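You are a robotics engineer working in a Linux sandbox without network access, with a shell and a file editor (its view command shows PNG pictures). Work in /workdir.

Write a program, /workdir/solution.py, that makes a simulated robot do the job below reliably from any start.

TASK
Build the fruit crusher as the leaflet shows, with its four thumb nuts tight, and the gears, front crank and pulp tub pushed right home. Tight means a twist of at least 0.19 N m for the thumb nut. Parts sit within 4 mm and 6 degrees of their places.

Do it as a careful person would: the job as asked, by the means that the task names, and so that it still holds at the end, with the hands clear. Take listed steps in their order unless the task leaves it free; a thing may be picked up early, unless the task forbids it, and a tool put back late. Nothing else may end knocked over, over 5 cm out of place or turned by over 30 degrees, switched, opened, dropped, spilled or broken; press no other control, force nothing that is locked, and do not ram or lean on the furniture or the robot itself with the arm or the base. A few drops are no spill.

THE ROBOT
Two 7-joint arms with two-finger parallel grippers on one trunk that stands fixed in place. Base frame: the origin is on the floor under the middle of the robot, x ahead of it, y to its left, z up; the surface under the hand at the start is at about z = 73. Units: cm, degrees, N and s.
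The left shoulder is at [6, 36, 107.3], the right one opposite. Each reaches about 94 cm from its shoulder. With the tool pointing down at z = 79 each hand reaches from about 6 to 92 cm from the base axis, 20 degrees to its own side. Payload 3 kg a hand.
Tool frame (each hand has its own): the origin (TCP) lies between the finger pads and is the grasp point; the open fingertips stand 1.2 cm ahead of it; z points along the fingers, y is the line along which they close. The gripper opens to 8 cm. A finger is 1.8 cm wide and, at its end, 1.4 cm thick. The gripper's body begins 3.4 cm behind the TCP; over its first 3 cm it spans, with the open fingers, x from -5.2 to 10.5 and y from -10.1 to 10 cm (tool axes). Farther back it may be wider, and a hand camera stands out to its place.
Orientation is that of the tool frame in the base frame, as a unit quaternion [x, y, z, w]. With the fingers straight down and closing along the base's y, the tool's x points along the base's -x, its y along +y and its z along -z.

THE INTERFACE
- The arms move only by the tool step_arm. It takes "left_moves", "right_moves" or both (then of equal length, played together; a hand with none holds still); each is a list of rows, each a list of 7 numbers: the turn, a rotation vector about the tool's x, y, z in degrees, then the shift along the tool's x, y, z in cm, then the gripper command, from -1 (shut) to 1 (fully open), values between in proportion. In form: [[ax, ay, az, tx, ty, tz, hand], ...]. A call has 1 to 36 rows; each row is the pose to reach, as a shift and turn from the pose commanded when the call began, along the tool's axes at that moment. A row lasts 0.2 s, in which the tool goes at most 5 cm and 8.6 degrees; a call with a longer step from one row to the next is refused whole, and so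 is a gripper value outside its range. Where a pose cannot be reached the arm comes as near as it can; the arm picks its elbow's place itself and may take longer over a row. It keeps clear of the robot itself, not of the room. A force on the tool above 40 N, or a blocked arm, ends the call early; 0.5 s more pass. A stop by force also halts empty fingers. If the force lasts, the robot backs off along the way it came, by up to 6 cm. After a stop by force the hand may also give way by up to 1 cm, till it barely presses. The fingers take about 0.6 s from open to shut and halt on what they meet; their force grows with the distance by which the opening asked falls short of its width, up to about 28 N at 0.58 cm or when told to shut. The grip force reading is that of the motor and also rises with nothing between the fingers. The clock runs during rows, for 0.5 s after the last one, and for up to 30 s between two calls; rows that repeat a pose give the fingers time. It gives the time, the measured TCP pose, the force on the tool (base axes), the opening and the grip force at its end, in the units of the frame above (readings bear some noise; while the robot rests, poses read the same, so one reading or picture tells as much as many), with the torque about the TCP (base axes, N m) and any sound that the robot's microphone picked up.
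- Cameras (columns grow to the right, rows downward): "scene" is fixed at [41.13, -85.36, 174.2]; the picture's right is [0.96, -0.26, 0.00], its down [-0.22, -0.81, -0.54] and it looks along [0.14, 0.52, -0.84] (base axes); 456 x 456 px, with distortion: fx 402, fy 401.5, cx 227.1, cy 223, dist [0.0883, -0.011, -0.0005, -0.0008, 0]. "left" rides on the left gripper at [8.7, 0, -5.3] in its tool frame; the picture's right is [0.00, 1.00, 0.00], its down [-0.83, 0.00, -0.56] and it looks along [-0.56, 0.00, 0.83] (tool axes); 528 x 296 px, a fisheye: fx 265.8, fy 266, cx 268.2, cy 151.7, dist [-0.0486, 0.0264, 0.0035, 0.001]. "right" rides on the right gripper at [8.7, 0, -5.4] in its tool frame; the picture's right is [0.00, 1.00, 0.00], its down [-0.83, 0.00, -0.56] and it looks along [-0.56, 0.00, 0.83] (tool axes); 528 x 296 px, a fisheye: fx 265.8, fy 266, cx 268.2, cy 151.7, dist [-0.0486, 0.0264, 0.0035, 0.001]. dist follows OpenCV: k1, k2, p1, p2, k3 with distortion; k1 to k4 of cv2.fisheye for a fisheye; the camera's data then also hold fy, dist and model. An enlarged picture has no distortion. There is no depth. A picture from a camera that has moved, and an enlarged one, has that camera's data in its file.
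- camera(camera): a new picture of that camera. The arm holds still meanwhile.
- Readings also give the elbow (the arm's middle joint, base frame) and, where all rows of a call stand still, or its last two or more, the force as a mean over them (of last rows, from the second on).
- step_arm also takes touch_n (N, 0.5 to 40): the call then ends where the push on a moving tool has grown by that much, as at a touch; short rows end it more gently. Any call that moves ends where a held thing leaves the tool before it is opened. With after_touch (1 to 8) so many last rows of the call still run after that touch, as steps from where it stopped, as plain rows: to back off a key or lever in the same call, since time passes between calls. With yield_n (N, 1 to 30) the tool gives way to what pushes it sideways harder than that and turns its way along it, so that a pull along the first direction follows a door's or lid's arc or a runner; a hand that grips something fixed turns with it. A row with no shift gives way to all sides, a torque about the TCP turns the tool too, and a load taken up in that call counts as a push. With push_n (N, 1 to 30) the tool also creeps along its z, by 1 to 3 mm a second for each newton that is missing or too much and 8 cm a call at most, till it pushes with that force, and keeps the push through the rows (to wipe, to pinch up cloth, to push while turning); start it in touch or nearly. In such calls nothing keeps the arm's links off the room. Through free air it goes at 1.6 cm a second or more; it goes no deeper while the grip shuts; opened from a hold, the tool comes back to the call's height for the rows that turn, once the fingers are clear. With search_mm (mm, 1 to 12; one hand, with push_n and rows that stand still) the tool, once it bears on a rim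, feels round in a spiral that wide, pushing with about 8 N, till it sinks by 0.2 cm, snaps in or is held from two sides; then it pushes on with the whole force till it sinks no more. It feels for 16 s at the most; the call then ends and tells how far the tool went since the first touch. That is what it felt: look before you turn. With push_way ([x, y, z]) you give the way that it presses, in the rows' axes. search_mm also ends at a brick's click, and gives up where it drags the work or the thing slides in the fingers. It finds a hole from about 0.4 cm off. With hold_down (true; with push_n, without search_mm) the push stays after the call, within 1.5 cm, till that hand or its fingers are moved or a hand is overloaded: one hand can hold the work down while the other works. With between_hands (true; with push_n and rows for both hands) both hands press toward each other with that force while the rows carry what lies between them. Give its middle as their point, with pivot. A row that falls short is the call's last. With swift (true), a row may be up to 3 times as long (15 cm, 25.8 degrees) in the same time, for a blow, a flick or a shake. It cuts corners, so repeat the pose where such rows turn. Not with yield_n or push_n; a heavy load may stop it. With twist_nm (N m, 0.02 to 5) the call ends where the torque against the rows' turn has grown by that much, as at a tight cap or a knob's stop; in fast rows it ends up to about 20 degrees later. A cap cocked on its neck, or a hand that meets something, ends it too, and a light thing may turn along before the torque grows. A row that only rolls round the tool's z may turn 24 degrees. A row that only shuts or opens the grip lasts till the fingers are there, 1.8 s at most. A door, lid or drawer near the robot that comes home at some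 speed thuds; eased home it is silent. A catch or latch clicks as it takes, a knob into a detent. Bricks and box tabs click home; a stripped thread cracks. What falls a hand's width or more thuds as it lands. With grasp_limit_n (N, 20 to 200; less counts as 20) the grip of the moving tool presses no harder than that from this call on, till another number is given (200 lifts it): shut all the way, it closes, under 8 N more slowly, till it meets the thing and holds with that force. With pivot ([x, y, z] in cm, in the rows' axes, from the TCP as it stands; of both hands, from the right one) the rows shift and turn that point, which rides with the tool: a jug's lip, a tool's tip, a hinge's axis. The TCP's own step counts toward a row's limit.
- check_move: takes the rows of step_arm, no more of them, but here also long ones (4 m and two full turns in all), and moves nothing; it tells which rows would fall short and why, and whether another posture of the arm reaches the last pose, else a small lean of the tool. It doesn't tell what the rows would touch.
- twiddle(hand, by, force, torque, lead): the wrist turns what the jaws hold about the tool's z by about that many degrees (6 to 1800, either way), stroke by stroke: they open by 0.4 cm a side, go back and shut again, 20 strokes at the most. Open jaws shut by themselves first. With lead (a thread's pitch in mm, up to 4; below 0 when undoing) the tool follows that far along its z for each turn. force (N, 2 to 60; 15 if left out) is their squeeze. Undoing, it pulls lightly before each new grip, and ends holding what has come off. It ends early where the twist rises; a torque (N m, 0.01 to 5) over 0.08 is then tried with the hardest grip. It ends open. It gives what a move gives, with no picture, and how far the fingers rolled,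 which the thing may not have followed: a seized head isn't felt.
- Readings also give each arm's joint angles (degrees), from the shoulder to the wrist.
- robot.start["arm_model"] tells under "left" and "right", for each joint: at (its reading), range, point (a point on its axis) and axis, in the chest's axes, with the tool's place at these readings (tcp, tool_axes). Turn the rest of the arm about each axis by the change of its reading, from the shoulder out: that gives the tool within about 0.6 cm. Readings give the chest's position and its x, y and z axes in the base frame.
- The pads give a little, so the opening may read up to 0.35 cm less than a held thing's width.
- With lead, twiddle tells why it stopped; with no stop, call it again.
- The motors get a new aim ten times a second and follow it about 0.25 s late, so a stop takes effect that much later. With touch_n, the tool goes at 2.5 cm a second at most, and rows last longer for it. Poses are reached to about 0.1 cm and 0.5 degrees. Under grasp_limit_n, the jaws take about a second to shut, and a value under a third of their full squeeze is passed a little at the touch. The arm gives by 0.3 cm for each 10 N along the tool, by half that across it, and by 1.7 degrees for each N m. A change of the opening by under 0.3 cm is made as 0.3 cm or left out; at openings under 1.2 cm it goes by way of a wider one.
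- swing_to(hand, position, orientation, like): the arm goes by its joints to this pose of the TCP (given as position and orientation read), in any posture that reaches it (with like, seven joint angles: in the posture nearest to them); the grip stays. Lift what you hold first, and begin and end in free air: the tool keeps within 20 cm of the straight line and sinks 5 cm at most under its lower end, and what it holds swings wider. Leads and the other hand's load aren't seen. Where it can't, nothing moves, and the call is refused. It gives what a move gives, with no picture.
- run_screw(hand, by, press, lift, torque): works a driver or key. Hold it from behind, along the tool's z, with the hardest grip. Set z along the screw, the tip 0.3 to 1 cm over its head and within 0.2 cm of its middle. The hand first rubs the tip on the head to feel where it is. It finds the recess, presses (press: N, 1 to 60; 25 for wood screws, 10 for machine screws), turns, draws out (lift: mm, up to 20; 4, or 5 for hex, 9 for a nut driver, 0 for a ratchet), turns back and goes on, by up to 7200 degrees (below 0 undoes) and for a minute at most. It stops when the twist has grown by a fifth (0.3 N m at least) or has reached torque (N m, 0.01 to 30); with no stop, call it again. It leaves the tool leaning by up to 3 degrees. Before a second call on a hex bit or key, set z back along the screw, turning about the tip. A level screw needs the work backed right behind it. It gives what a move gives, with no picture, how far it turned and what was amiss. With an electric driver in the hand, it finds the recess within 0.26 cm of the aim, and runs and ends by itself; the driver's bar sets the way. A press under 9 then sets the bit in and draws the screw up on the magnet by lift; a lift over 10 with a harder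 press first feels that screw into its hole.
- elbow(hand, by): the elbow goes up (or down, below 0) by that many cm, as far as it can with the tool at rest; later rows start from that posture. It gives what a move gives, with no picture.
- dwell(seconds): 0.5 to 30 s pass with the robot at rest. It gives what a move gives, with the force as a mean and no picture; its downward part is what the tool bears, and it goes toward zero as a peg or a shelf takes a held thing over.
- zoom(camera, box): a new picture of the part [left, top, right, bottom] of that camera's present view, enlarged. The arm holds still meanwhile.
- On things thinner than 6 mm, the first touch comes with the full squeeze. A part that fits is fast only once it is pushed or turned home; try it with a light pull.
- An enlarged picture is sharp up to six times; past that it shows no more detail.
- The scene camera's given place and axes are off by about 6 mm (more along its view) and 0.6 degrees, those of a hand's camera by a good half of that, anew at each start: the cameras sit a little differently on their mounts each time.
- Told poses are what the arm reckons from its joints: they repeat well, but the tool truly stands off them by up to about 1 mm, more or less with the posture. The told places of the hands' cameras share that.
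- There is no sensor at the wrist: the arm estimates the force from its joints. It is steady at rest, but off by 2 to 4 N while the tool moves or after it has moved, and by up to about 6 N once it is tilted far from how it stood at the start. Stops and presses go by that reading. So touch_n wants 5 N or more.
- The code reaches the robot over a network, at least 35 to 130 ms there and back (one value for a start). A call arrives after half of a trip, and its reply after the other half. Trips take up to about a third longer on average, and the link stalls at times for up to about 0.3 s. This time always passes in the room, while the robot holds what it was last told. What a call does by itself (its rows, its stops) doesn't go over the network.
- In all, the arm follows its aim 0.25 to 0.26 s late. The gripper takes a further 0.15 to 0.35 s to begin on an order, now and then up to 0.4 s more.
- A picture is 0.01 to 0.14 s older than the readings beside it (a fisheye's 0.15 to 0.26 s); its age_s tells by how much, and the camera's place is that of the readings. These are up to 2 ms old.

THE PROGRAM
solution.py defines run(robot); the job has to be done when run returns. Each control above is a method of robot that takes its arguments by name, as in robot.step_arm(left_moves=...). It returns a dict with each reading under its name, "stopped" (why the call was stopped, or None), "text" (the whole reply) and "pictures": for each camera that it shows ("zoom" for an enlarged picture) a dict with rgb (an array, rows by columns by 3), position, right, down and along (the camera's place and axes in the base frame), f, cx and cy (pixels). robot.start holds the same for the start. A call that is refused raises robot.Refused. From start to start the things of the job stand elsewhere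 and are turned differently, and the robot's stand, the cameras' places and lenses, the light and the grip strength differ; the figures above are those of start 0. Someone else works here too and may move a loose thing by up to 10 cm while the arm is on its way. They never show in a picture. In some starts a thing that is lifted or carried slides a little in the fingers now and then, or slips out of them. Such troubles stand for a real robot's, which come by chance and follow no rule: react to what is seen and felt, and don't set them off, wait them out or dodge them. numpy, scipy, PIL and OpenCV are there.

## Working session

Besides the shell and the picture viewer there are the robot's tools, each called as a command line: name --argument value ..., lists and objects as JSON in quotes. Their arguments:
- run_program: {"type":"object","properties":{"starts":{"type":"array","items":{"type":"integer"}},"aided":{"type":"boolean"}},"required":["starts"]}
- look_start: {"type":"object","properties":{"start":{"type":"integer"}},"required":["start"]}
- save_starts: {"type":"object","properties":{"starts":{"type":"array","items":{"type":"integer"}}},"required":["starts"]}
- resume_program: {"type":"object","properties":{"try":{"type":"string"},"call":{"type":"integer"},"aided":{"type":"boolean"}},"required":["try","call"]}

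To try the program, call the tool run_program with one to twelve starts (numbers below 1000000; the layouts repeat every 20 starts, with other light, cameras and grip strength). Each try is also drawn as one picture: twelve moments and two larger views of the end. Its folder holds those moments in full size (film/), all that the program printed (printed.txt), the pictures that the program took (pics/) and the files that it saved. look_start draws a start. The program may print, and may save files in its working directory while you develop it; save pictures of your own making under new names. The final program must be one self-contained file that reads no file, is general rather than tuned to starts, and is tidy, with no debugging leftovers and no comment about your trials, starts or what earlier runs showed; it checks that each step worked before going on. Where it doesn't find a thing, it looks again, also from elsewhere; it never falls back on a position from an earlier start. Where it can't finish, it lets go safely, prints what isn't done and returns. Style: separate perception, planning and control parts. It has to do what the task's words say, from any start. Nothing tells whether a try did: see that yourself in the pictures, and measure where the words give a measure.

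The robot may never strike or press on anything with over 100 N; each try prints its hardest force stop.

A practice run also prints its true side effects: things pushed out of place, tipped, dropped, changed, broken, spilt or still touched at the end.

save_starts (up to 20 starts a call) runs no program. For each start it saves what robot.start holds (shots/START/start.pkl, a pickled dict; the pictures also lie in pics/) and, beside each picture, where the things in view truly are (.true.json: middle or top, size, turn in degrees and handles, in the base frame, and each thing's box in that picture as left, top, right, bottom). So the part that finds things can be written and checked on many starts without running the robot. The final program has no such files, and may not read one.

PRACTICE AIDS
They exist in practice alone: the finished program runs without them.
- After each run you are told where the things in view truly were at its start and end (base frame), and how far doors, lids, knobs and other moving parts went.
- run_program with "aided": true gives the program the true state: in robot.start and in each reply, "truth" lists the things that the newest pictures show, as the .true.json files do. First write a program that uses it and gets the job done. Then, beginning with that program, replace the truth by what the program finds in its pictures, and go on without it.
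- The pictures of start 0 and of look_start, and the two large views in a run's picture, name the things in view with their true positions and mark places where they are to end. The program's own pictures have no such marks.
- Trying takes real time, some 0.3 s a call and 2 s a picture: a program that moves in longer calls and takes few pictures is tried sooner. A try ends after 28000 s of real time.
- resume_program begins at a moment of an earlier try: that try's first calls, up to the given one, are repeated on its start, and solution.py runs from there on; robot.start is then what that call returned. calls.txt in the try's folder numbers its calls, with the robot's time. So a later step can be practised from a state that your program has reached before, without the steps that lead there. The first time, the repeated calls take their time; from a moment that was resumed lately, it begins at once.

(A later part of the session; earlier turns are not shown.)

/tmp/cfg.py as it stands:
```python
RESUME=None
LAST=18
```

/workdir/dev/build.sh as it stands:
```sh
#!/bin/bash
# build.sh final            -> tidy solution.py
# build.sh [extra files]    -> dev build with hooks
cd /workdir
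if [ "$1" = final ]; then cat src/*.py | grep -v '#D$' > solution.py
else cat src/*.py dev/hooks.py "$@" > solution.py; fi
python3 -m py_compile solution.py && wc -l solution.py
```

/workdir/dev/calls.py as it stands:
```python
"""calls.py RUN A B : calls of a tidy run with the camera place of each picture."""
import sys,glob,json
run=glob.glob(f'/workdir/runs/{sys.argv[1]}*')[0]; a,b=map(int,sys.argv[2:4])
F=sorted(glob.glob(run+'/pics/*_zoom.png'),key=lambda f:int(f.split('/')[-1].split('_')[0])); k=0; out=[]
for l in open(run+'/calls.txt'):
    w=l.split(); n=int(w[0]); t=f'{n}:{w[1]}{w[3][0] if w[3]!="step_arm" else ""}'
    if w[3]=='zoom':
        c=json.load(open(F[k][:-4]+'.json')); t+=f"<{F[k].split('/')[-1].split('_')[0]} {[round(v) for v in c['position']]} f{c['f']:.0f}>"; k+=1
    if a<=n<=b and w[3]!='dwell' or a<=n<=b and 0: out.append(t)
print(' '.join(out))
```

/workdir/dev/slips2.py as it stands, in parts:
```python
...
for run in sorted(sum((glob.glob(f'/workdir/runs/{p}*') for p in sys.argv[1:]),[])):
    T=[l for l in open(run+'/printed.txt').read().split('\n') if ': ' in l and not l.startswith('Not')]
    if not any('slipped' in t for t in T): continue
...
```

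run_program --starts '[333,334,335,336,337,338,339,340,341,342]'

```text
start 333: the program ran to its end; ended at 1886 s after 641 calls; force stops 0; side effects: none; picture: runs/069_start333/film.png
truly, at the start (base frame, cm): bearing block middle [49.0, 18.5, 74.3], turned -74.0 degrees; bearing block middle [50.3, 24.7, 74.3], turned -45.0 degrees; bearing block middle [36.5, -1.6, 74.3], turned -128.0 degrees; bearing block middle [43.4, -35.6, 74.3], turned 161.0 degrees; fluted roller middle [59.6, -56.5, 76.6], turned -5.0 degrees; gear middle [48.5, -58.4, 77.1], turned 15.0 degrees; keeper bar middle [51.2, -41.9, 73.5], turned -91.0 degrees; fluted roller middle [67.9, -57.3, 76.6], turned 175.0 degrees; gear middle [49.8, -63.6, 77.1], turned 15.0 degrees; keeper bar middle [41.5, -19.1, 73.5], turned -6.0 degrees; crank middle [46.2, -48.7, 74.1], turned -3.0 degrees; hopper middle [63.9, 18.6, 76.9], turned 5.0 degrees; pulp tub middle [55.7, -0.8, 75.5], turned 127.0 degrees; thumb nut middle [42.5, 18.6, 74.6], turned -119.0 degrees; thumb nut middle [39.9, 7.7, 74.6], turned 100.0 degrees; thumb nut middle [42.8, 2.5, 74.6], turned -89.0 degrees
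truly, at the end (base frame, cm): bearing block middle [62.6, -19.4, 84.2], turned -90.0 degrees; bearing block middle [57.4, -30.6, 84.2], turned -90.0 degrees; bearing block middle [57.4, -19.4, 84.2], turned -90.0 degrees; fluted roller middle [62.6, -26.6, 84.5], turned 0.0 degrees; keeper bar middle [59.9, -30.6, 86.0], turned -90.0 degrees; fluted roller middle [57.4, -26.6, 84.5], turned 180.0 degrees; gear middle [57.4, -32.6, 84.5], turned 180.0 degrees; keeper bar middle [60.0, -19.4, 86.0], turned 90.0 degrees; crank middle [57.3, -37.2, 81.0], turned 178.0 degrees; hopper middle [60.0, -25.1, 91.4], turned 90.0 degrees; pulp tub middle [58.3, -25.1, 77.1], turned -90.0 degrees; thumb nut middle [68.5, -19.4, 88.1], turned -125.0 degrees; thumb nut middle [51.5, -19.4, 88.1], turned 92.0 degrees; thumb nut middle [68.5, -30.6, 88.1], turned -99.0 degrees; thumb nut middle [51.5, -30.6, 88.1], turned -127.0 degrees
rear left bearing block: the jaws missed the block
The fruit crusher is built.

start 334: the program ran to its end; ended at 1971 s after 679 calls; force stops 0; side effects: none; picture: runs/069_start334/film.png
truly, at the start (base frame, cm): bearing block middle [43.3, 20.0, 74.3], turned 70.0 degrees; bearing block middle [47.5, 2.9, 74.3], turned 53.0 degrees; bearing block middle [42.4, 30.1, 74.3], turned 8.0 degrees; bearing block middle [49.4, 9.8, 74.3], turned -59.0 degrees; fluted roller middle [57.1, -40.2, 76.6], turned 7.0 degrees; gear middle [39.0, -48.4, 77.1], turned 7.0 degrees; keeper bar middle [35.5, -5.8, 73.5], turned -2.0 degrees; fluted roller middle [65.4, -39.2, 76.6], turned -173.0 degrees; gear middle [39.6, -53.8, 77.1], turned 7.0 degrees; keeper bar middle [40.2, -6.9, 73.5], turned 6.0 degrees; crank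 middle [37.9, -33.0, 74.1], turned -11.0 degrees; hopper middle [67.1, 32.2, 76.9], turned 170.0 degrees; pulp tub middle [59.1, 13.4, 75.5], turned -176.0 degrees; thumb nut middle [41.7, 35.6, 74.6], turned -84.0 degrees; thumb nut middle [43.7, 14.3, 74.6], turned -89.0 degrees; thumb nut middle [35.6, 15.9, 74.6], turned -100.0 degrees
truly, at the end (base frame, cm): bearing block middle [52.4, -4.4, 84.2], turned 90.0 degrees; bearing block middle [52.4, -15.6, 84.2], turned -90.0 degrees; bearing block middle [57.6, -4.4, 84.2], turned 90.0 degrees; bearing block middle [57.6, -15.6, 84.2], turned -90.0 degrees; fluted roller middle [52.4, -11.6, 84.5], turned 180.0 degrees; gear middle [57.6, -17.6, 84.5], turned 0.0 degrees; keeper bar middle [55.0, -4.3, 86.0], turned -90.0 degrees; fluted roller middle [57.6, -11.6, 84.5], turned 0.0 degrees; gear middle [52.3, -17.6, 84.5], turned 180.0 degrees; keeper bar middle [55.0, -15.6, 86.0], turned 89.0 degrees; crank middle [52.4, -22.3, 81.1], turned -24.0 degrees; hopper middle [55.0, -10.0, 91.4], turned 90.0 degrees; pulp tub middle [53.4, -10.1, 77.1], turned -90.0 degrees; thumb nut middle [63.5, -4.4, 88.1], turned -82.0 degrees; thumb nut middle [46.5, -15.6, 88.1], turned -109.0 degrees; thumb nut middle [46.5, -4.4, 88.1], turned -119.0 degrees
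left keeper bar: the part slipped out of the fingers
The fruit crusher is built.

start 335: the program ran to its end; ended at 2233 s after 785 calls; force stops 1, the hardest at 40 N; side effects: none; picture: runs/069_start335/film.png
truly, at the start (base frame, cm): bearing block middle [53.4, 28.0, 74.3], turned -130.0 degrees; bearing block middle [48.9, 13.8, 74.3], turned -127.0 degrees; bearing block middle [48.0, -5.5, 74.3], turned 23.0 degrees; bearing block middle [40.0, 25.6, 74.3], turned 113.0 degrees; fluted roller middle [58.6, -51.8, 76.6], turned -13.0 degrees; gear middle [47.2, -55.2, 77.1], turned -20.0 degrees; keeper bar middle [39.1, -19.8, 73.5], turned 9.0 degrees; fluted roller middle [66.7, -53.8, 76.6], turned 167.0 degrees; gear middle [45.3, -60.3, 77.1], turned -20.0 degrees; keeper bar middle [57.0, -32.9, 73.5], turned -82.0 degrees; crank middle [45.0, -43.0, 74.1], turned -3.0 degrees; hopper middle [69.8, 20.7, 76.9], turned -154.0 degrees; pulp tub middle [65.0, -0.2, 75.5], turned -63.0 degrees; thumb nut middle [52.8, 21.6, 74.6], turned -87.0 degrees; thumb nut middle [51.4, 2.1, 74.6], turned -70.0 degrees; thumb nut middle [39.7, 9.1, 74.6], turned -29.0 degrees
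truly, at the end (base frame, cm): bearing block middle [62.6, -14.4, 84.2], turned -90.0 degrees; bearing block middle [62.6, -25.6, 84.2], turned -90.0 degrees; bearing block middle [57.4, -25.6, 84.2], turned 90.0 degrees; bearing block middle [57.4, -14.4, 84.2], turned 90.0 degrees; fluted roller middle [62.5, -21.6, 84.5], turned 0.0 degrees; gear middle [62.5, -27.6, 84.5], turned 0.0 degrees; keeper bar middle [60.1, -14.4, 86.0], turned 90.0 degrees; fluted roller middle [57.4, -21.6, 84.5], turned 180.0 degrees; gear middle [57.4, -27.6, 84.5], turned 180.0 degrees; keeper bar middle [60.1, -25.6, 86.0], turned 90.0 degrees; crank middle [57.5, -32.2, 81.0], turned 1.0 degrees; hopper middle [60.0, -20.1, 91.4], turned -90.0 degrees; pulp tub middle [58.4, -20.1, 77.1], turned -90.0 degrees; thumb nut middle [68.5, -14.4, 88.1], turned -83.0 degrees; thumb nut middle [68.5, -25.6, 88.1], turned 179.0 degrees; thumb nut middle [51.5, -14.4, 88.1], turned -39.0 degrees
right keeper bar: row 1 steps farther than a row can; nothing moved
front left thumb nut: the part slipped out of the fingers
front right thumb nut: the part slipped out of the fingers
The fruit crusher is built.

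start 336: the program ran to its end; ended at 2159 s after 758 calls; force stops 0; side effects: none; picture: runs/069_start336/film.png
truly, at the start (base frame, cm): bearing block middle [52.4, 36.2, 74.3], turned -61.0 degrees; bearing block middle [44.0, 10.6, 74.3], turned 78.0 degrees; bearing block middle [83.3, 11.5, 74.3], turned -74.0 degrees; bearing block middle [74.8, 4.6, 74.3], turned 177.0 degrees; fluted roller middle [57.4, -31.6, 76.6], turned -4.0 degrees; gear middle [41.9, -42.2, 77.1], turned 36.0 degrees; keeper bar middle [38.8, -0.3, 73.5], turned 5.0 degrees; fluted roller middle [65.8, -32.3, 76.6], turned 176.0 degrees; gear middle [45.1, -46.6, 77.1], turned 36.0 degrees; keeper bar middle [43.7, -7.4, 73.5], turned -2.0 degrees; crank middle [46.6, -25.5, 74.1], turned 15.0 degrees; hopper middle [69.8, 39.5, 76.9], turned -19.0 degrees; pulp tub middle [61.7, 18.2, 75.5], turned -89.0 degrees; thumb nut middle [37.6, 33.5, 74.6], turned 17.0 degrees; thumb nut middle [48.8, 22.2, 74.6], turned -55.0 degrees; thumb nut middle [53.1, 8.7, 74.6], turned -105.0 degrees
truly, at the end (base frame, cm): bearing block middle [57.4, -10.6, 84.2], turned 90.0 degrees; bearing block middle [62.6, 0.6, 84.2], turned 90.0 degrees; bearing block middle [57.4, 0.6, 84.2], turned 90.0 degrees; bearing block middle [62.6, -10.6, 84.2], turned -90.0 degrees; fluted roller middle [62.6, -6.6, 84.5], turned 0.0 degrees; gear middle [62.6, -12.6, 84.5], turned 0.0 degrees; keeper bar middle [60.1, 0.6, 86.0], turned 90.0 degrees; fluted roller middle [57.4, -6.6, 84.5], turned 179.0 degrees; gear middle [57.3, -12.6, 84.5], turned 179.0 degrees; keeper bar middle [60.1, -10.7, 86.0], turned 90.0 degrees; crank middle [57.2, -17.2, 81.0], turned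 130.0 degrees; hopper middle [60.1, -5.0, 91.4], turned -90.0 degrees; pulp tub middle [58.4, -5.2, 77.1], turned -90.0 degrees; thumb nut middle [68.5, 0.6, 88.1], turned 14.0 degrees; thumb nut middle [51.5, 0.6, 88.1], turned -62.0 degrees; thumb nut middle [51.5, -10.6, 88.1], turned 79.0 degrees
rear left bearing block: the part slipped out of the fingers
The fruit crusher is built.

start 337: the program ran to its end; ended at 2440 s after 700 calls; force stops 0; side effects: none; picture: runs/069_start337/film.png
truly, at the start (base frame, cm): bearing block middle [65.4, 14.9, 74.3], turned 103.0 degrees; bearing block middle [76.0, 13.7, 74.3], turned -37.0 degrees; bearing block middle [61.7, -14.3, 74.3], turned -71.0 degrees; bearing block middle [69.5, 26.8, 74.3], turned -63.0 degrees; fluted roller middle [76.5, -47.6, 76.6], turned 13.0 degrees; gear middle [62.4, -51.9, 77.1], turned -7.0 degrees; keeper bar middle [79.8, -29.5, 73.5], turned -90.0 degrees; fluted roller middle [84.6, -45.7, 76.6], turned -167.0 degrees; gear middle [61.8, -57.3, 77.1], turned -7.0 degrees; keeper bar middle [55.5, -12.0, 73.5], turned 10.0 degrees; crank middle [62.4, -38.3, 74.1], turned -37.0 degrees; hopper middle [90.2, 21.8, 76.9], turned -61.0 degrees; pulp tub middle [71.0, 3.2, 75.5], turned -103.0 degrees; thumb nut middle [59.7, 22.6, 74.6], turned -92.0 degrees; thumb nut middle [55.2, 17.3, 74.6], turned -89.0 degrees; thumb nut middle [68.3, 21.1, 74.6], turned -120.0 degrees
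truly, at the end (base frame, cm): bearing block middle [77.6, -9.4, 84.2], turned 90.0 degrees; bearing block middle [77.6, -20.6, 84.2], turned -90.0 degrees; bearing block middle [72.4, -20.6, 84.2], turned -90.0 degrees; bearing block middle [72.4, -9.4, 84.2], turned -90.0 degrees; fluted roller middle [77.5, -16.6, 84.5], turned 0.0 degrees; gear middle [77.5, -22.6, 84.5], turned 0.0 degrees; keeper bar middle [75.0, -20.7, 86.0], turned -90.0 degrees; fluted roller middle [72.4, -16.6, 84.5], turned 180.0 degrees; keeper bar middle [75.0, -9.5, 86.0], turned 90.0 degrees; crank middle [72.2, -27.2, 81.0], turned 178.0 degrees; hopper middle [75.0, -15.0, 91.4], turned -91.0 degrees; pulp tub middle [73.4, -15.2, 77.1], turned -90.0 degrees; thumb nut middle [83.5, -9.4, 88.1], turned -109.0 degrees; thumb nut middle [83.5, -20.6, 88.1], turned -94.0 degrees; thumb nut middle [66.5, -9.4, 88.1], turned -144.0 degrees; thumb nut middle [66.5, -20.6, 88.1], turned 110.0 degrees
rear left thumb nut: the nut is not tight on its bar
rear left thumb nut: the nut is not tight on its bar
The fruit crusher is built.

start 338: the program ran to its end; ended at 2326 s after 776 calls; force stops 0; side effects: none; picture: runs/069_start338/film.png
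truly, at the start (base frame, cm): bearing block middle [28.3, 25.8, 74.3], turned 114.0 degrees; bearing block middle [23.3, 20.0, 74.3], turned -57.0 degrees; bearing block middle [41.3, 20.3, 74.3], turned -174.0 degrees; bearing block middle [60.1, -13.1, 74.3], turned -67.0 degrees; fluted roller middle [45.0, -51.4, 76.6], turned -18.0 degrees; gear middle [25.7, -59.3, 77.1], turned 1.0 degrees; keeper bar middle [24.2, -22.6, 73.5], turned 5.0 degrees; fluted roller middle [52.9, -54.0, 76.6], turned 162.0 degrees; gear middle [25.8, -64.7, 77.1], turned 1.0 degrees; keeper bar middle [29.8, -26.3, 73.5], turned -1.0 degrees; crank middle [31.4, -46.4, 74.1], turned -13.0 degrees; hopper middle [54.5, 18.8, 76.9], turned -13.0 degrees; pulp tub middle [48.9, -3.1, 75.5], turned -72.0 degrees; thumb nut middle [34.4, 12.9, 74.6], turned -64.0 degrees; thumb nut middle [25.8, 9.5, 74.6], turned -88.0 degrees; thumb nut middle [32.7, -9.3, 74.6], turned -85.0 degrees
truly, at the end (base frame, cm): bearing block middle [47.6, -19.4, 84.2], turned 90.0 degrees; bearing block middle [42.4, -19.4, 84.2], turned -90.0 degrees; bearing block middle [42.4, -30.6, 84.2], turned -90.0 degrees; bearing block middle [47.6, -30.6, 84.2], turned -90.0 degrees; fluted roller middle [47.5, -26.6, 84.5], turned 0.0 degrees; gear middle [47.5, -32.6, 84.5], turned 0.0 degrees; keeper bar middle [45.0, -19.4, 86.0], turned 90.0 degrees; fluted roller middle [42.4, -26.6, 84.5], turned 180.0 degrees; gear middle [42.4, -32.6, 84.5], turned 180.0 degrees; keeper bar middle [45.0, -30.5, 86.0], turned -90.0 degrees; crank middle [42.3, -37.2, 81.0], turned 179.0 degrees; hopper middle [45.0, -25.1, 91.4], turned -90.0 degrees; pulp tub middle [43.4, -25.2, 77.1], turned -90.0 degrees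; thumb nut middle [53.5, -19.4, 88.1], turned -79.0 degrees; thumb nut middle [36.5, -19.4, 88.1], turned -109.0 degrees; thumb nut middle [36.5, -30.6, 88.1], turned 179.0 degrees
front right thumb nut: the part slipped out of the fingers
crank: the part slipped out of the fingers
hopper: the hopper is not where it was
The fruit crusher is built.

start 339: the program ran to its end; ended at 1788 s after 600 calls; force stops 0; side effects: none; picture: runs/069_start339/film.png
truly, at the start (base frame, cm): bearing block middle [46.8, 20.7, 74.3], turned 124.0 degrees; bearing block middle [62.9, 1.8, 74.3], turned 132.0 degrees; bearing block middle [53.4, -11.6, 74.3], turned 165.0 degrees; bearing block middle [65.0, 8.2, 74.3], turned -127.0 degrees; fluted roller middle [64.9, -58.7, 76.6], turned -11.0 degrees; gear middle [47.2, -58.2, 77.1], turned -10.0 degrees; keeper bar middle [43.7, -27.0, 73.5], turned -6.0 degrees; fluted roller middle [73.1, -60.3, 76.6], turned 169.0 degrees; gear middle [46.2, -63.5, 77.1], turned -10.0 degrees; keeper bar middle [48.8, -19.8, 73.5], turned 3.0 degrees; crank middle [46.4, -43.7, 74.1], turned 15.0 degrees; hopper middle [81.6, 12.1, 76.9], turned -102.0 degrees; pulp tub middle [73.1, -8.8, 75.5], turned -102.0 degrees; thumb nut middle [54.4, 12.7, 74.6], turned -78.0 degrees; thumb nut middle [47.9, 13.8, 74.6], turned -81.0 degrees; thumb nut middle [54.7, 4.4, 74.6], turned -73.0 degrees
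truly, at the end (base frame, cm): bearing block middle [67.6, -19.4, 84.2], turned 90.0 degrees; bearing block middle [67.6, -30.6, 84.2], turned 90.0 degrees; bearing block middle [62.4, -30.6, 84.2], turned 90.0 degrees; bearing block middle [62.4, -19.4, 84.2], turned -90.0 degrees; fluted roller middle [67.5, -26.6, 84.5], turned 0.0 degrees; keeper bar middle [64.9, -19.4, 86.0], turned -90.0 degrees; fluted roller middle [62.4, -26.6, 84.5], turned 180.0 degrees; gear middle [62.4, -32.6, 84.5], turned 180.0 degrees; keeper bar middle [65.1, -30.6, 86.0], turned -90.0 degrees; crank middle [62.2, -37.2, 81.0], turned 180.0 degrees; hopper middle [65.0, -25.1, 91.4], turned -90.0 degrees; pulp tub middle [63.4, -25.1, 77.1], turned -90.0 degrees; thumb nut middle [56.5, -19.4, 88.1], turned -89.0 degrees; thumb nut middle [73.5, -19.4, 88.1], turned -90.0 degrees; thumb nut middle [73.5, -30.6, 88.1], turned 166.0 degrees; thumb nut middle [56.5, -30.6, 88.1], turned 20.0 degrees
The fruit crusher is built.

start 340: the program ran to its end; ended at 1978 s after 653 calls; force stops 0; side effects: none; picture: runs/069_start340/film.png
truly, at the start (base frame, cm): bearing block middle [42.2, 27.6, 74.3], turned 67.0 degrees; bearing block middle [51.3, 22.9, 74.3], turned -176.0 degrees; bearing block middle [47.3, -6.3, 74.3], turned 145.0 degrees; bearing block middle [74.0, -0.1, 74.3], turned 179.0 degrees; fluted roller middle [58.4, -55.7, 76.6], turned -1.0 degrees; gear middle [45.8, -59.0, 77.1], turned 3.0 degrees; keeper bar middle [35.3, 8.6, 73.5], turned -177.0 degrees; fluted roller middle [66.7, -55.8, 76.6], turned 179.0 degrees; gear middle [46.1, -64.4, 77.1], turned 3.0 degrees; keeper bar middle [42.0, -20.6, 73.5], turned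 -21.0 degrees; crank middle [46.1, -41.6, 74.1], turned 19.0 degrees; hopper middle [75.1, 26.7, 76.9], turned 54.0 degrees; pulp tub middle [61.3, -0.1, 75.5], turned -124.0 degrees; thumb nut middle [40.5, 19.7, 74.6], turned -157.0 degrees; thumb nut middle [46.3, 17.7, 74.6], turned -70.0 degrees; thumb nut middle [42.2, 7.2, 74.6], turned -112.0 degrees
truly, at the end (base frame, cm): bearing block middle [62.6, -14.4, 84.2], turned 90.0 degrees; bearing block middle [57.4, -14.4, 84.2], turned -90.0 degrees; bearing block middle [62.6, -25.6, 84.2], turned -90.0 degrees; bearing block middle [57.4, -25.6, 84.2], turned -90.0 degrees; fluted roller middle [57.4, -21.6, 84.5], turned 180.0 degrees; gear middle [62.5, -27.6, 84.5], turned 0.0 degrees; keeper bar middle [60.0, -14.5, 86.0], turned -90.0 degrees; fluted roller middle [62.5, -21.6, 84.5], turned 0.0 degrees; gear middle [57.4, -27.6, 84.5], turned 180.0 degrees; keeper bar middle [60.0, -25.6, 86.0], turned 90.0 degrees; crank middle [57.4, -32.2, 81.0], turned -1.0 degrees; hopper middle [60.0, -20.0, 91.4], turned 90.0 degrees; pulp tub middle [58.4, -20.0, 77.1], turned -90.0 degrees; thumb nut middle [68.5, -14.4, 88.1], turned -165.0 degrees; thumb nut middle [51.5, -14.4, 88.1], turned -85.0 degrees; thumb nut middle [68.5, -25.6, 88.1], turned -112.0 degrees
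The fruit crusher is built.

start 341: the program ran to its end; ended at 1826 s after 610 calls; force stops 0; side effects: none; picture: runs/069_start341/film.png
truly, at the start (base frame, cm): bearing block middle [48.2, 6.5, 74.3], turned -52.0 degrees; bearing block middle [57.3, 5.5, 74.3], turned -2.0 degrees; bearing block middle [40.0, -7.6, 74.3], turned 64.0 degrees; bearing block middle [51.2, 17.3, 74.3], turned 144.0 degrees; fluted roller middle [60.7, -46.7, 76.6], turned -10.0 degrees; gear middle [46.7, -55.8, 77.1], turned -15.0 degrees; keeper bar middle [45.1, -28.9, 73.5], turned 107.0 degrees; fluted roller middle [68.9, -48.2, 76.6], turned 170.0 degrees; gear middle [45.3, -61.0, 77.1], turned -15.0 degrees; keeper bar middle [37.8, -43.9, 73.5], turned 178.0 degrees; crank middle [49.7, -46.1, 74.1], turned 8.0 degrees; hopper middle [68.3, 26.1, 76.9], turned -127.0 degrees; pulp tub middle [72.2, 4.6, 75.5], turned -98.0 degrees; thumb nut middle [48.6, 25.8, 74.6], turned 144.0 degrees; thumb nut middle [54.7, 26.5, 74.6], turned -101.0 degrees; thumb nut middle [42.5, 14.6, 74.6], turned 112.0 degrees
truly, at the end (base frame, cm): bearing block middle [57.4, -9.4, 84.2], turned -90.0 degrees; bearing block middle [62.6, -20.6, 84.2], turned -90.0 degrees; bearing block middle [57.4, -20.6, 84.2], turned 90.0 degrees; bearing block middle [62.6, -9.4, 84.2], turned 90.0 degrees; fluted roller middle [62.5, -16.6, 84.5], turned 0.0 degrees; gear middle [62.5, -22.6, 84.5], turned 0.0 degrees; keeper bar middle [60.0, -9.3, 86.0], turned 90.0 degrees; fluted roller middle [57.4, -16.6, 84.5], turned 180.0 degrees; gear middle [57.3, -22.6, 84.5], turned 180.0 degrees; keeper bar middle [60.1, -20.6, 86.0], turned 90.0 degrees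; crank middle [57.2, -27.2, 81.1], turned 179.0 degrees; hopper middle [60.0, -15.1, 91.4], turned -90.0 degrees; pulp tub middle [58.4, -15.1, 77.1], turned -90.0 degrees; thumb nut middle [68.5, -9.4, 88.1], turned 39.0 degrees; thumb nut middle [51.5, -9.4, 88.1], turned -106.0 degrees; thumb nut middle [68.5, -20.6, 88.1], turned 99.0 degrees
The fruit crusher is built.

start 342: the program ran to its end; ended at 2000 s after 680 calls; force stops 0; side effects: none; picture: runs/069_start342/film.png
truly, at the start (base frame, cm): bearing block middle [36.8, 22.3, 74.3], turned 168.0 degrees; bearing block middle [33.6, 31.0, 74.3], turned 153.0 degrees; bearing block middle [32.6, 14.0, 74.3], turned 113.0 degrees; bearing block middle [46.3, 2.4, 74.3], turned 129.0 degrees; fluted roller middle [44.3, -34.2, 76.6], turned -10.0 degrees; gear middle [42.1, -51.2, 77.1], turned -10.0 degrees; keeper bar middle [24.5, -9.2, 73.5], turned -175.0 degrees; fluted roller middle [52.6, -35.6, 76.6], turned 170.0 degrees; gear middle [41.2, -56.5, 77.1], turned -10.0 degrees; keeper bar middle [29.7, -10.2, 73.5], turned -7.0 degrees; crank middle [31.6, -39.3, 74.1], turned 15.0 degrees; hopper middle [49.3, 38.4, 76.9], turned -178.0 degrees; pulp tub middle [54.6, 11.4, 75.5], turned -91.0 degrees; thumb nut middle [25.3, 28.9, 74.6], turned 177.0 degrees; thumb nut middle [26.2, 22.3, 74.6], turned 86.0 degrees; thumb nut middle [35.9, 5.8, 74.6], turned -10.0 degrees
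truly, at the end (base frame, cm): bearing block middle [42.4, -4.4, 84.2], turned 90.0 degrees; bearing block middle [47.6, -4.4, 84.2], turned 90.0 degrees; bearing block middle [47.6, -15.6, 84.2], turned 90.0 degrees; bearing block middle [42.4, -15.6, 84.2], turned 90.0 degrees; fluted roller middle [42.4, -11.6, 84.5], turned 180.0 degrees; gear middle [47.6, -17.6, 84.5], turned 0.0 degrees; keeper bar middle [45.1, -4.5, 86.0], turned -90.0 degrees; fluted roller middle [47.6, -11.6, 84.5], turned 0.0 degrees; gear middle [42.3, -17.6, 84.5], turned 179.0 degrees; keeper bar middle [45.1, -15.7, 86.0], turned -90.0 degrees; crank middle [42.4, -22.2, 81.0], turned 25.0 degrees; hopper middle [44.9, -10.1, 91.4], turned -90.0 degrees; pulp tub middle [43.4, -10.1, 77.1], turned -90.0 degrees; thumb nut middle [36.5, -15.6, 88.1], turned 157.0 degrees; thumb nut middle [53.5, -4.4, 88.1], turned 82.0 degrees; thumb nut middle [36.5, -4.4, 88.1], turned -44.0 degrees
The fruit crusher is built.
```

```bash
cd /workdir && cat dev/gearshots.py; python3 dev/gearshots.py 069_start333 069_start334 069_start335 069_start336 069_start337 069_start338 069_start339 069_start340 069_start341 069_start342; python3 - <<'EOF'
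for r in ('069_start335','069_start337'):
    C=[l.split() for l in open(f'runs/{r}/calls.txt')]
    print(r,[ (C[i][0],C[i][1]) for i in range(len(C)-1) if C[i][3]=='dwell' and C[i+1][3]!='zoom'])
EOF
```

```text
"""Tiles, for each run given, the last close view toward the shaft ends and the very last view."""
import sys,glob,json,numpy as np,cv2
FR=[(60,-20),(60,-15),(45,-10),(60,-10),(60,-15),(55,-15),(65,-15),(50,-10),(55,-5),(55,-5),(55,-5),(60,-5),(45,-5),(60,-25),(55,-10),(60,-20),(60,-5),(75,-15),(45,-25),(65,-25)]
ims=[]
for run in sys.argv[1:]:
    k=int(run.split('start')[1])%20; target=np.array([FR[k][0],FR[k][1]-7.6,84.5])
    F=sorted(glob.glob(f'runs/{run}/pics/*_zoom.png'),key=lambda f:int(f.split('/')[-1].split('_')[0]))
    def ok(f):
        c=json.load(open(f[:-4]+'.json')); d=target-np.array(c['position']); z=d@np.array(c['along'])
        u,v=(c['f']*(d@np.array(c[a]))/z for a in ('right','down'))
        return d[1]>6 and abs(u)<170 and abs(v)<200 and np.linalg.norm(d)<26
    f=[f for f in F if ok(f)][-1]; im=cv2.resize(cv2.imread(f),(330,330),interpolation=cv2.INTER_AREA)
    cv2.putText(im,run[-3:]+' '+f.split('/')[-1][:3]+'/'+F[-1].split('/')[-1][:3],(4,18),0,0.6,(0,0,255),2); ims.append(im)
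while len(ims)%4: ims.append(np.zeros_like(ims[0]))
cv2.imwrite('view/a.png',np.vstack([np.hstack(ims[i:i+4]) for i in range(0,len(ims),4)]))
069_start335 [('288', '541.3'), ('385', '912.8'), ('472', '1443.8')]
069_start337 [('372', '846.8'), ('392', '1145.4')]
```

View /workdir/view/a.png

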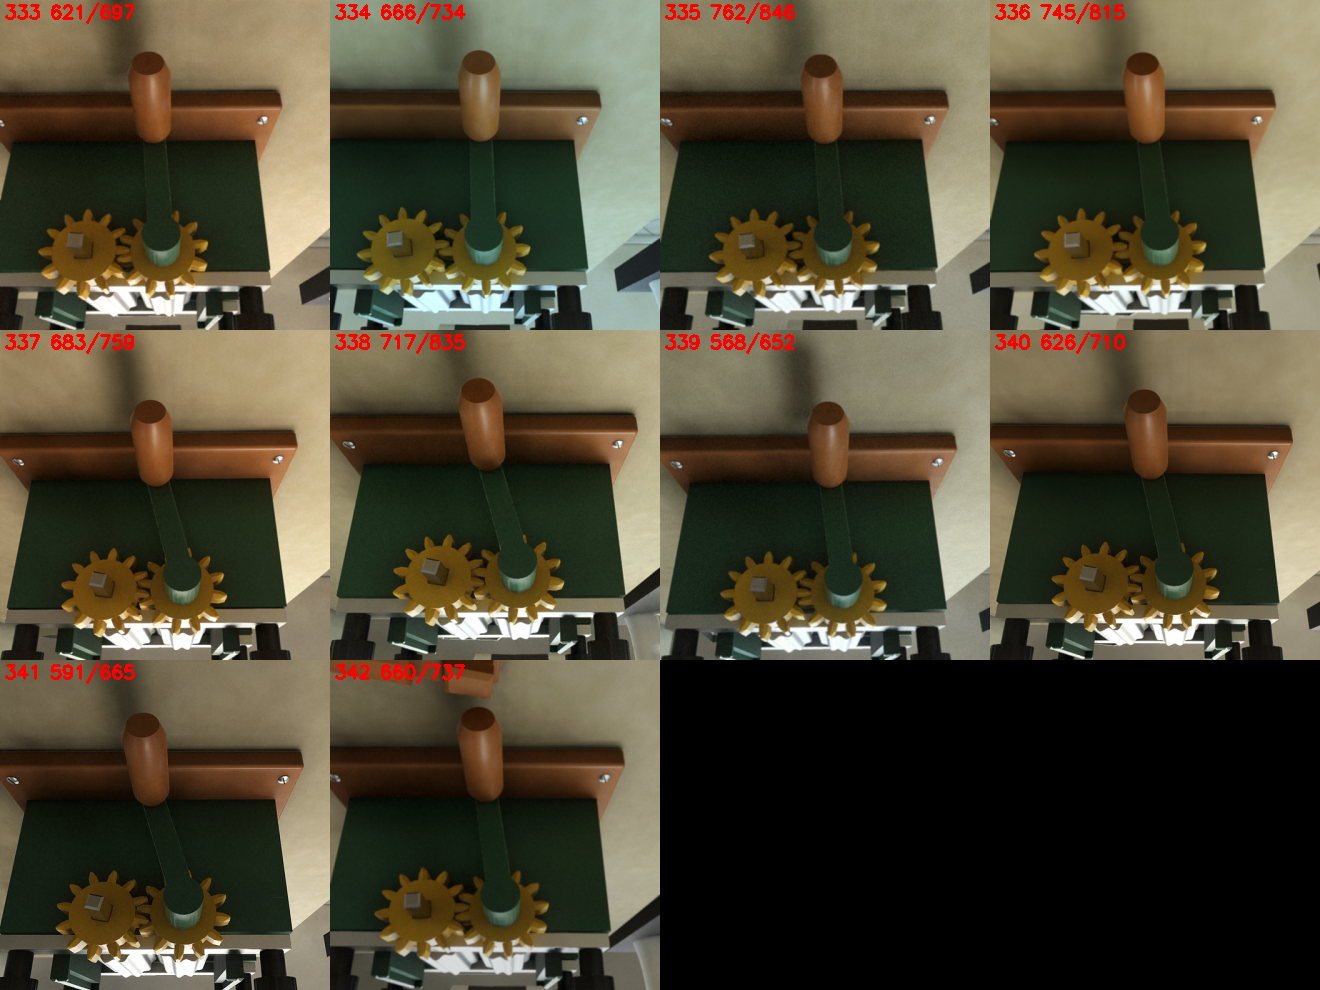

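```bash
cd /workdir && python3 dev/calls.py 069_start335 255 320; echo; sed -n '280,292p' runs/069_start335/calls.txt; python3 dev/calls.py 069_start337 335 420
```

```text
255:471.6z<295 [69, -14, 97] f271> 256:473.8 258:475.1z<298 [69, -14, 95] f262> 259:476.7 260:479.1 261:480.9 262:482.2 263:484.4 265:485.6z<305 [69, -14, 100] f338> 266:492.8 267:497.2 268:501.6 269:502.8 270:505.2 271:506.3 272:508.5 274:509.7z<315 [34, -36, 85] f527> 275:517.0 277:518.2z<318 [37, -36, 85] f463> 278:519.8 279:522.4 280:523.6 281:525.6 283:526.9z<325 [39, -35, 82] f274> 284:532.5 285:536.8 286:537.8 287:539.6 289:542.1 290:546.6 291:550.9 292:558.7 293:560.8e 294:564.0 295:565.3 296:567.5 298:568.8z<342 [37, -35, 85] f465> 299:577.3 300:578.6e 301:584.6s 302:587.6 304:588.8z<349 [38, -36, 85] f463> 305:590.5 306:593.1 307:594.3 308:596.3 310:597.6z<355 [39, -35, 82] f274> 311:602.6 312:607.0 313:610.6 314:617.5 315:619.0 316:621.2 318:622.5z<364 [61, 6, 85] f464> 319:624.4

280 523.6 s step_arm
281 525.6 s step_arm
282 526.8 s dwell
283 526.9 s zoom
284 532.5 s step_arm
285 536.8 s step_arm
286 537.8 s step_arm
287 539.6 s step_arm
288 541.3 s dwell
289 542.1 s step_arm
290 546.6 s step_arm
291 550.9 s step_arm
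292 558.7 s step_arm
335:617.4 336:619.8 337:620.9 338:622.4 339:624.5 341:625.6z<384 [69, -21, 101] f322> 342:631.3 344:632.5z<387 [51, 18, 88] f1248> 345:634.2 346:636.7 347:637.9 348:639.1 349:640.9 351:642.0z<394 [52, 17, 85] f848> 352:647.7 353:648.6 355:649.7z<399 [76, -14, 98] f687> 356:651.5 358:652.6z<402 [76, -14, 97] f625> 359:654.7 360:658.9 361:723.0t 362:724.2 363:786.6t 364:787.4 365:837.2t 366:838.0 367:840.6t 368:842.0 369:843.7 371:844.9z<418 [85, -18, 98] f679> 373:848.0 374:848.9 375:852.0 376:855.1 377:917.2t 378:918.5 379:990.3t 380:991.8 381:1051.5t 382:1052.5 383:1089.3t 384:1090.3 385:1135.4t 386:1136.3 387:1139.3t 388:1140.6 389:1142.3 391:1143.5z<442 [82, -1, 98] f679> 393:1146.6 394:1147.4 395:1151.5 396:1154.7 397:1184.5t 398:1185.8 399:1235.4t 400:1236.1 401:1238.3 403:1239.4z<455 [76, -16, 102] f876> 404:1244.9 405:1248.5 406:1253.3 408:1254.4z<460 [60, 21, 89] f1235> 409:1255.9 410:1258.5 411:1259.6 412:1260.9 413:1262.6 415:1263.8z<467 [60, 20, 86] f860> 416:1268.7 417:1269.8 419:1270.9z<471 [58, -9, 99] f707> 420:1272.8
```

```bash
cd /workdir && grep -H "not tight" runs/*/printed.txt | grep -v SETBACK | sed 's/runs\///; s/\/printed.txt//' | cut -c1-100; python3 - <<'EOF'
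import glob
for run in sorted(glob.glob('runs/0[3-6]*')):
    if int(run.split('start')[1])%20!=17: continue
    C=[l.split() for l in open(run+'/calls.txt')]; out=[]; last=0
    for p,c in zip(C,C[1:]):
        if c[3]=='twiddle':
            if int(c[0])-last>3: out.append('|')
            out.append(f'{float(c[1])-float(p[1]):.0f}'); last=int(c[0])
    print(run[5:],' '.join(out))
EOF
```

```text
027_start137:rear right thumb nut: the nut is not tight on its bar
030_start143:rear right thumb nut: the nut is not tight on its bar
030_start150:front right thumb nut: the nut is not tight on its bar
030_start155:front left thumb nut: the nut is not tight on its bar
033_start177:rear left thumb nut: the nut is not tight on its bar
033_start177:rear left thumb nut: the nut is not tight on its bar
046_start242:front left thumb nut: the nut is not tight on its bar
054_start289:front right thumb nut: the nut is not tight on its bar
058_start298:front left thumb nut: the nut is not tight on its bar
058_start298:front left thumb nut: the nut is not tight on its bar
069_start337:rear left thumb nut: the nut is not tight on its bar
069_start337:rear left thumb nut: the nut is not tight on its bar
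033_start177 | 64 62 51 72 60 73 64 | 18 61 2 | 27 28 | 64 62 35 37 | 63 62 44 45 | 62 62 44 30
048_start257 | 64 62 35 31 | 62 61 43 11 | 61 62 45 33 | 63 62 45 55 36
051_start277 | 64 63 43 16 | 64 61 25 48 62 38 | 64 61 23 33 | 65 61 33 12
058_start297 | 65 65 37 44 | 64 63 46 13 | 66 62 46 13 | 62 65 46 13
063_start317 | 63 63 35 49 63 19 | 65 61 34 12 | 65 61 34 12 | 63 61 36 12
069_start337 | 64 62 50 3 | 62 72 60 37 45 3 | 30 50 | 64 61 33 63 42 | 63 61 35 12 | 63 62 71 40 42
```

```bash
cd /workdir && python3 - <<'EOF'
import cv2,glob,numpy as np
ims=[]
for n in (402,418,442,455):
    f=glob.glob(f'runs/069_start337/pics/{n}_zoom.png')[0]; im=cv2.resize(cv2.imread(f),(400,400),interpolation=cv2.INTER_AREA); cv2.putText(im,str(n),(4,18),0,0.6,(0,0,255),2); ims.append(im)
cv2.imwrite('view/a.png',np.hstack(ims))
EOF
cat dev/hooks.py | head -70; cat dev/mk.sh
```

```text
# ---------------------------------------------------------------- dev hooks
import time as _time, pickle as _pickle, os as _os
np.set_printoptions(suppress=True, linewidth=200, precision=2)
_CALLS = [0]
_T0 = _time.time()
def note(*a):
    with open('log.txt', 'a') as f: print(f'[{_CALLS[0]} {_time.time()-_T0:.0f}s]', *[np.round(x, 3) if isinstance(x, (float, np.floating)) else x for x in a], file=f)
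def keep_view(arm, view):
    view.call = _CALLS[0]
    with open('views.pkl', 'ab') as f:
        _pickle.dump(dict(call=_CALLS[0], side=arm.side, tool=arm.tool, opening=arm.opening, correction=arm.correction, told=view.told, truth=_TRUTH[0]), f)
_TRUTH = [None]
class Logged:
    def __init__(s, robot): s._r = robot; s.start = robot.start; s.Refused = robot.Refused
    def __getattr__(s, name):
        if name.startswith('_'): raise AttributeError(name)
        def call(**kw):
            try: r = getattr(s._r, name)(**kw)
            except s.Refused as e:
                note('  REFUSED', name, e); raise
            _CALLS[0] += 1
            if r.get('truth') is not None: _TRUTH[0] = r['truth']
            h = kw.get('hand') or kw.get('camera') or ('left' if 'left_moves' in kw else 'right')
            o = {k: v for k, v in kw.items() if not k.endswith('_moves') and k not in ('hand', 'box', 'camera')}
            if name == 'zoom' or h + '_position' not in r: note('  .', name, h[0], r['text'][:300] if name == 'check_move' else '')
            else:
                rows = kw.get(h + '_moves', [])
                note('  .', name, h[0], len(rows), np.array(rows[-1]) if rows else '', o or '', 'p', np.array(r[h + '_position']), 'F', np.array(r[h + '_force']).round(1), 'M', np.array(r[h + '_moment']),
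                     'w', r[h + '_gripper_width'], 'g', r[h + '_grasp_force'], 'j', np.array(r[h + '_joint angles']).round().astype(int), r['stopped'] or '')
                extra = [l for l in r['text'].split('\n') if l.strip() and not l.startswith(('left_', 'right_', 'chest', 'time', 'truth', 'left joints', 'right joints'))]
                if extra: note('    T', ' | '.join(extra)[:500])
            return r
        return call
def show(view, items, others=(), txt=''):
    im = np.ascontiguousarray(view.rgb[:, :, ::-1])
    for k, (sh, T) in enumerate(items):
        px = view.edges_of(sh, T, [o for j, o in enumerate(items) if j != k] + list(others))[1]
        for p in px: cv2.circle(im, tuple(np.round(p * 16).astype(int)), 10, (255, 0, 255) if k == 0 else (0, 255, 255), -1, cv2.LINE_AA, 4)
    cv2.putText(im, txt, (3, 520), 0, 0.6, (0, 0, 255), 2)
    cv2.imwrite(f'o{_CALLS[0]:04d}.jpg', im, [cv2.IMWRITE_JPEG_QUALITY, 88])
    names = {id(v): k for k, v in SHAPES.items()}
    with open('shown.pkl', 'ab') as f:
        _pickle.dump(dict(call=view.call, txt=txt, items=[(names.get(id(s)), T) for s, T in items], others=[(names.get(id(s)), T) for s, T in others]), f)
#!/bin/bash
# mk.sh LAST [run step]  -> dev build, optionally resuming at a step of a run
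cd /workdir
if [ -n "$2" ]; then f=$(ls runs/$2*/state_$(printf %02d $3)_*.pkl | tail -1); echo "RESUME='$(base64 -w0 $f)'" > /tmp/cfg.py; echo $f; else echo "RESUME=None" > /tmp/cfg.py; fi
echo "LAST=$1" >> /tmp/cfg.py
dev/build.sh /tmp/cfg.py dev/x_run.py $EXTRA
```

View /workdir/view/a.png

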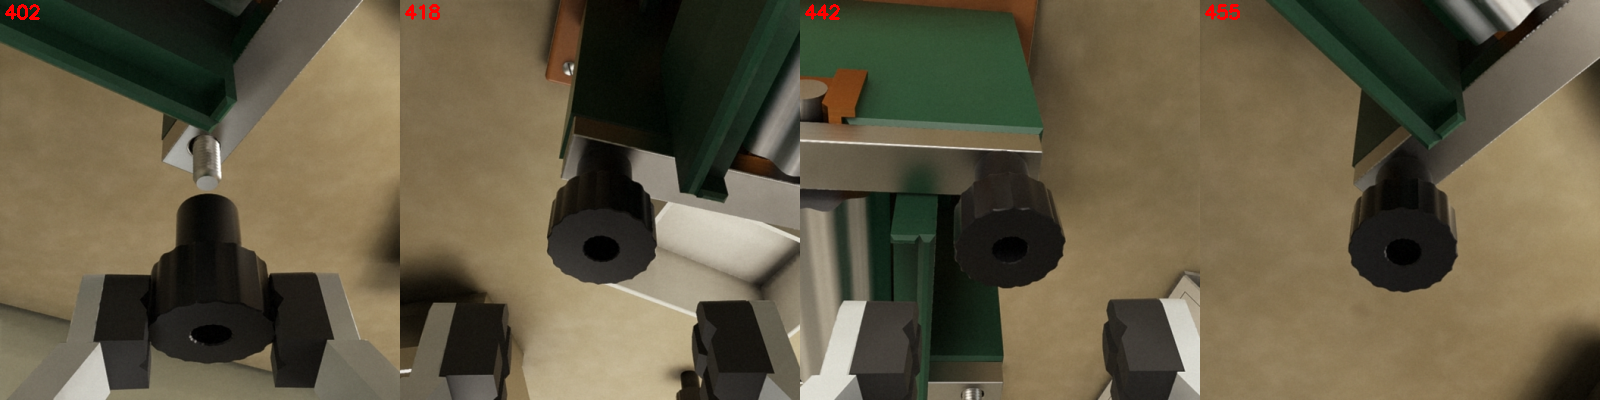

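```bash
cd /workdir && cmp solution.py dev/final_7.py && echo same && wc -l solution.py && python3 -m py_compile solution.py && echo compiles && grep -nE "note\(|show\(|#D|open\(|truth|np\.load|pickle|imwrite|imread" solution.py; grep -niE "start [0-9]|trial|earlier run|layout|debug" solution.py; awk 'length>104' solution.py | wc -l; ls; grep -n "def creep" -A45 solution.py
```

```text
same
2625 solution.py
compiles
589:                trials = [place(u * slack) for u in [unknowns, *(unknowns + 1e-3 * np.eye(len(slack)))]]
590:                local = np.array([apply(inverse(camera) @ pose, points) for camera, pose in trials])
0
__pycache__
dev
pics
runs
shots
solution.py
src
start0
view
1833:    def creep(self, waypoints, speed=1.0, touch=10):
1834-        """Moves at `speed` cm/s until it meets `touch` newtons. Tells whether it got through."""
1835-        poses = []
1836-        for start, goal in zip([self.tool, *waypoints], waypoints):
1837-            distance, angle = gap(start, goal)
1838-            count = int(np.clip(np.ceil(max(distance, angle / 8) / (0.2 * speed)),
1839-                                1, 36 // len(waypoints)))
1840-            poses += [blend(start, goal, (k + 1) / count) for k in range(count)]
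1841-        self.play(poses, touch_n=touch)
1842-        if not self.stopped and gap(self.tool, poses[-1])[0] > 0.25:
1843-            self.play([self.tool @ inverse(poses[-1]) @ self.tool])
1844-            return False
1845-        return not self.stopped
1846-
1847-    def close_in(self, pose, touch=10):
1848-        """Goes the last bit to a pose among things."""
1849-        if not self.creep([pose], 2.0, touch) and self.short_of(pose) > 0.25:
1850-            self.missed.append(pose)
1851-            raise Setback("something is in the hand's way")
1852-
1853-    def set_jaws(self, opening):
1854-        self.jaws = float(np.clip(opening, 0, 8))
1855-        self.play([self.tool])
1856-
1857-    def screw(self, torque, pitch_mm, drop, opening):
1858-        """Runs the nut between the jaws down by `drop`. Tells whether it met the torque twice.
1859-
1860-        The hand drifts as it twiddles, so it is set back on the nut between the rounds.
1861-        """
1862-        top, sunk, met = self.tool[:3, 3], 0, 0
1863-        for _ in range(8):
1864-            reply = self.robot.twiddle(hand=self.side, by=540 if met else 1260, force=18,
1865-                                       torque=torque, lead=pitch_mm)
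1866-            self.read(reply)
1867-            self.jaws = opening
1868-            met += "torque" in self.stopped
1869-            if met == 2 or (self.stopped and "torque" not in self.stopped):
1870-                break
1871-            sunk = min(drop, sunk + reply["fingers rolled"] / 360 * pitch_mm / 10)
1872-            self.creep([shift(*top - sunk * Z - self.tool[:3, 3]) @ self.tool], 2.0)
1873-        self.set_jaws(opening)
1874-        return met == 2
1875-
1876-    def change_posture(self, control, **aim):
1877-        self.read(control(hand=self.side, **aim))
1878-        if self.stopped:
```

```bash
cd /workdir && ls runs | tail -22; for d in runs/066_* runs/069_*; do echo "== $d"; cat $d/printed.txt | head -20; done; ls runs/069_start335; sed -n 1,15p runs/069_start335/calls.txt | cut -c1-220
```

```text
064_start330
064_start331
064_start332
065_start331
066_start304
066_start308
066_start315
066_start316
066_start319
066_start331
067_start308
068_start319
069_start333
069_start334
069_start335
069_start336
069_start337
069_start338
069_start339
069_start340
069_start341
069_start342
== runs/066_start304
rear left thumb nut: the jaws missed the nut
The fruit crusher is built.
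== runs/066_start308
left keeper bar: something is in the hand's way
left keeper bar: the bar is not where it was
pulp tub: the part slipped out of the fingers
pulp tub: the jaws missed the tub
pulp tub: the jaws missed the tub
The fruit crusher is built.
== runs/066_start315
rear left bearing block: the part slipped out of the fingers
front right thumb nut: the part slipped out of the fingers
crank: the part slipped out of the fingers
hopper: the hopper doesn't sit in the hand as it should
hopper: the part slipped out of the fingers
pulp tub: the part slipped out of the fingers
The fruit crusher is built.
== runs/066_start316
rear gear: the part slipped out of the fingers
front gear: the part slipped out of the fingers
The fruit crusher is built.
== runs/066_start319
rear left bearing block: the block is not where it was
front left bearing block: the part slipped out of the fingers
rear gear: the part slipped out of the fingers
The fruit crusher is built.
== runs/066_start331
front left bearing block: the part slipped out of the fingers
crank: the part slipped out of the fingers
pulp tub: the part slipped out of the fingers
The fruit crusher is built.
== runs/069_start333
rear left bearing block: the jaws missed the block
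The fruit crusher is built.
== runs/069_start334
left keeper bar: the part slipped out of the fingers
The fruit crusher is built.
== runs/069_start335
right keeper bar: row 1 steps farther than a row can; nothing moved
front left thumb nut: the part slipped out of the fingers
front right thumb nut: the part slipped out of the fingers
The fruit crusher is built.
== runs/069_start336
rear left bearing block: the part slipped out of the fingers
The fruit crusher is built.
== runs/069_start337
rear left thumb nut: the nut is not tight on its bar
rear left thumb nut: the nut is not tight on its bar
The fruit crusher is built.
== runs/069_start338
front right thumb nut: the part slipped out of the fingers
crank: the part slipped out of the fingers
hopper: the hopper is not where it was
The fruit crusher is built.
== runs/069_start339
The fruit crusher is built.
== runs/069_start340
The fruit crusher is built.
== runs/069_start341
The fruit crusher is built.
== runs/069_start342
The fruit crusher is built.
calls.txt
film
film.png
pics
printed.txt
solution.py
1 4.5 s step_arm
2 5.6 s elbow
3 7.5 s step_arm
4 8.6 s dwell
5 8.8 s zoom
6 10.7 s step_arm
7 11.9 s dwell
8 12.0 s zoom
9 15.6 s step_arm
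10 16.7 s dwell
11 16.8 s zoom
12 20.7 s step_arm
13 21.8 s dwell
14 21.9 s zoom
15 25.8 s step_arm
```

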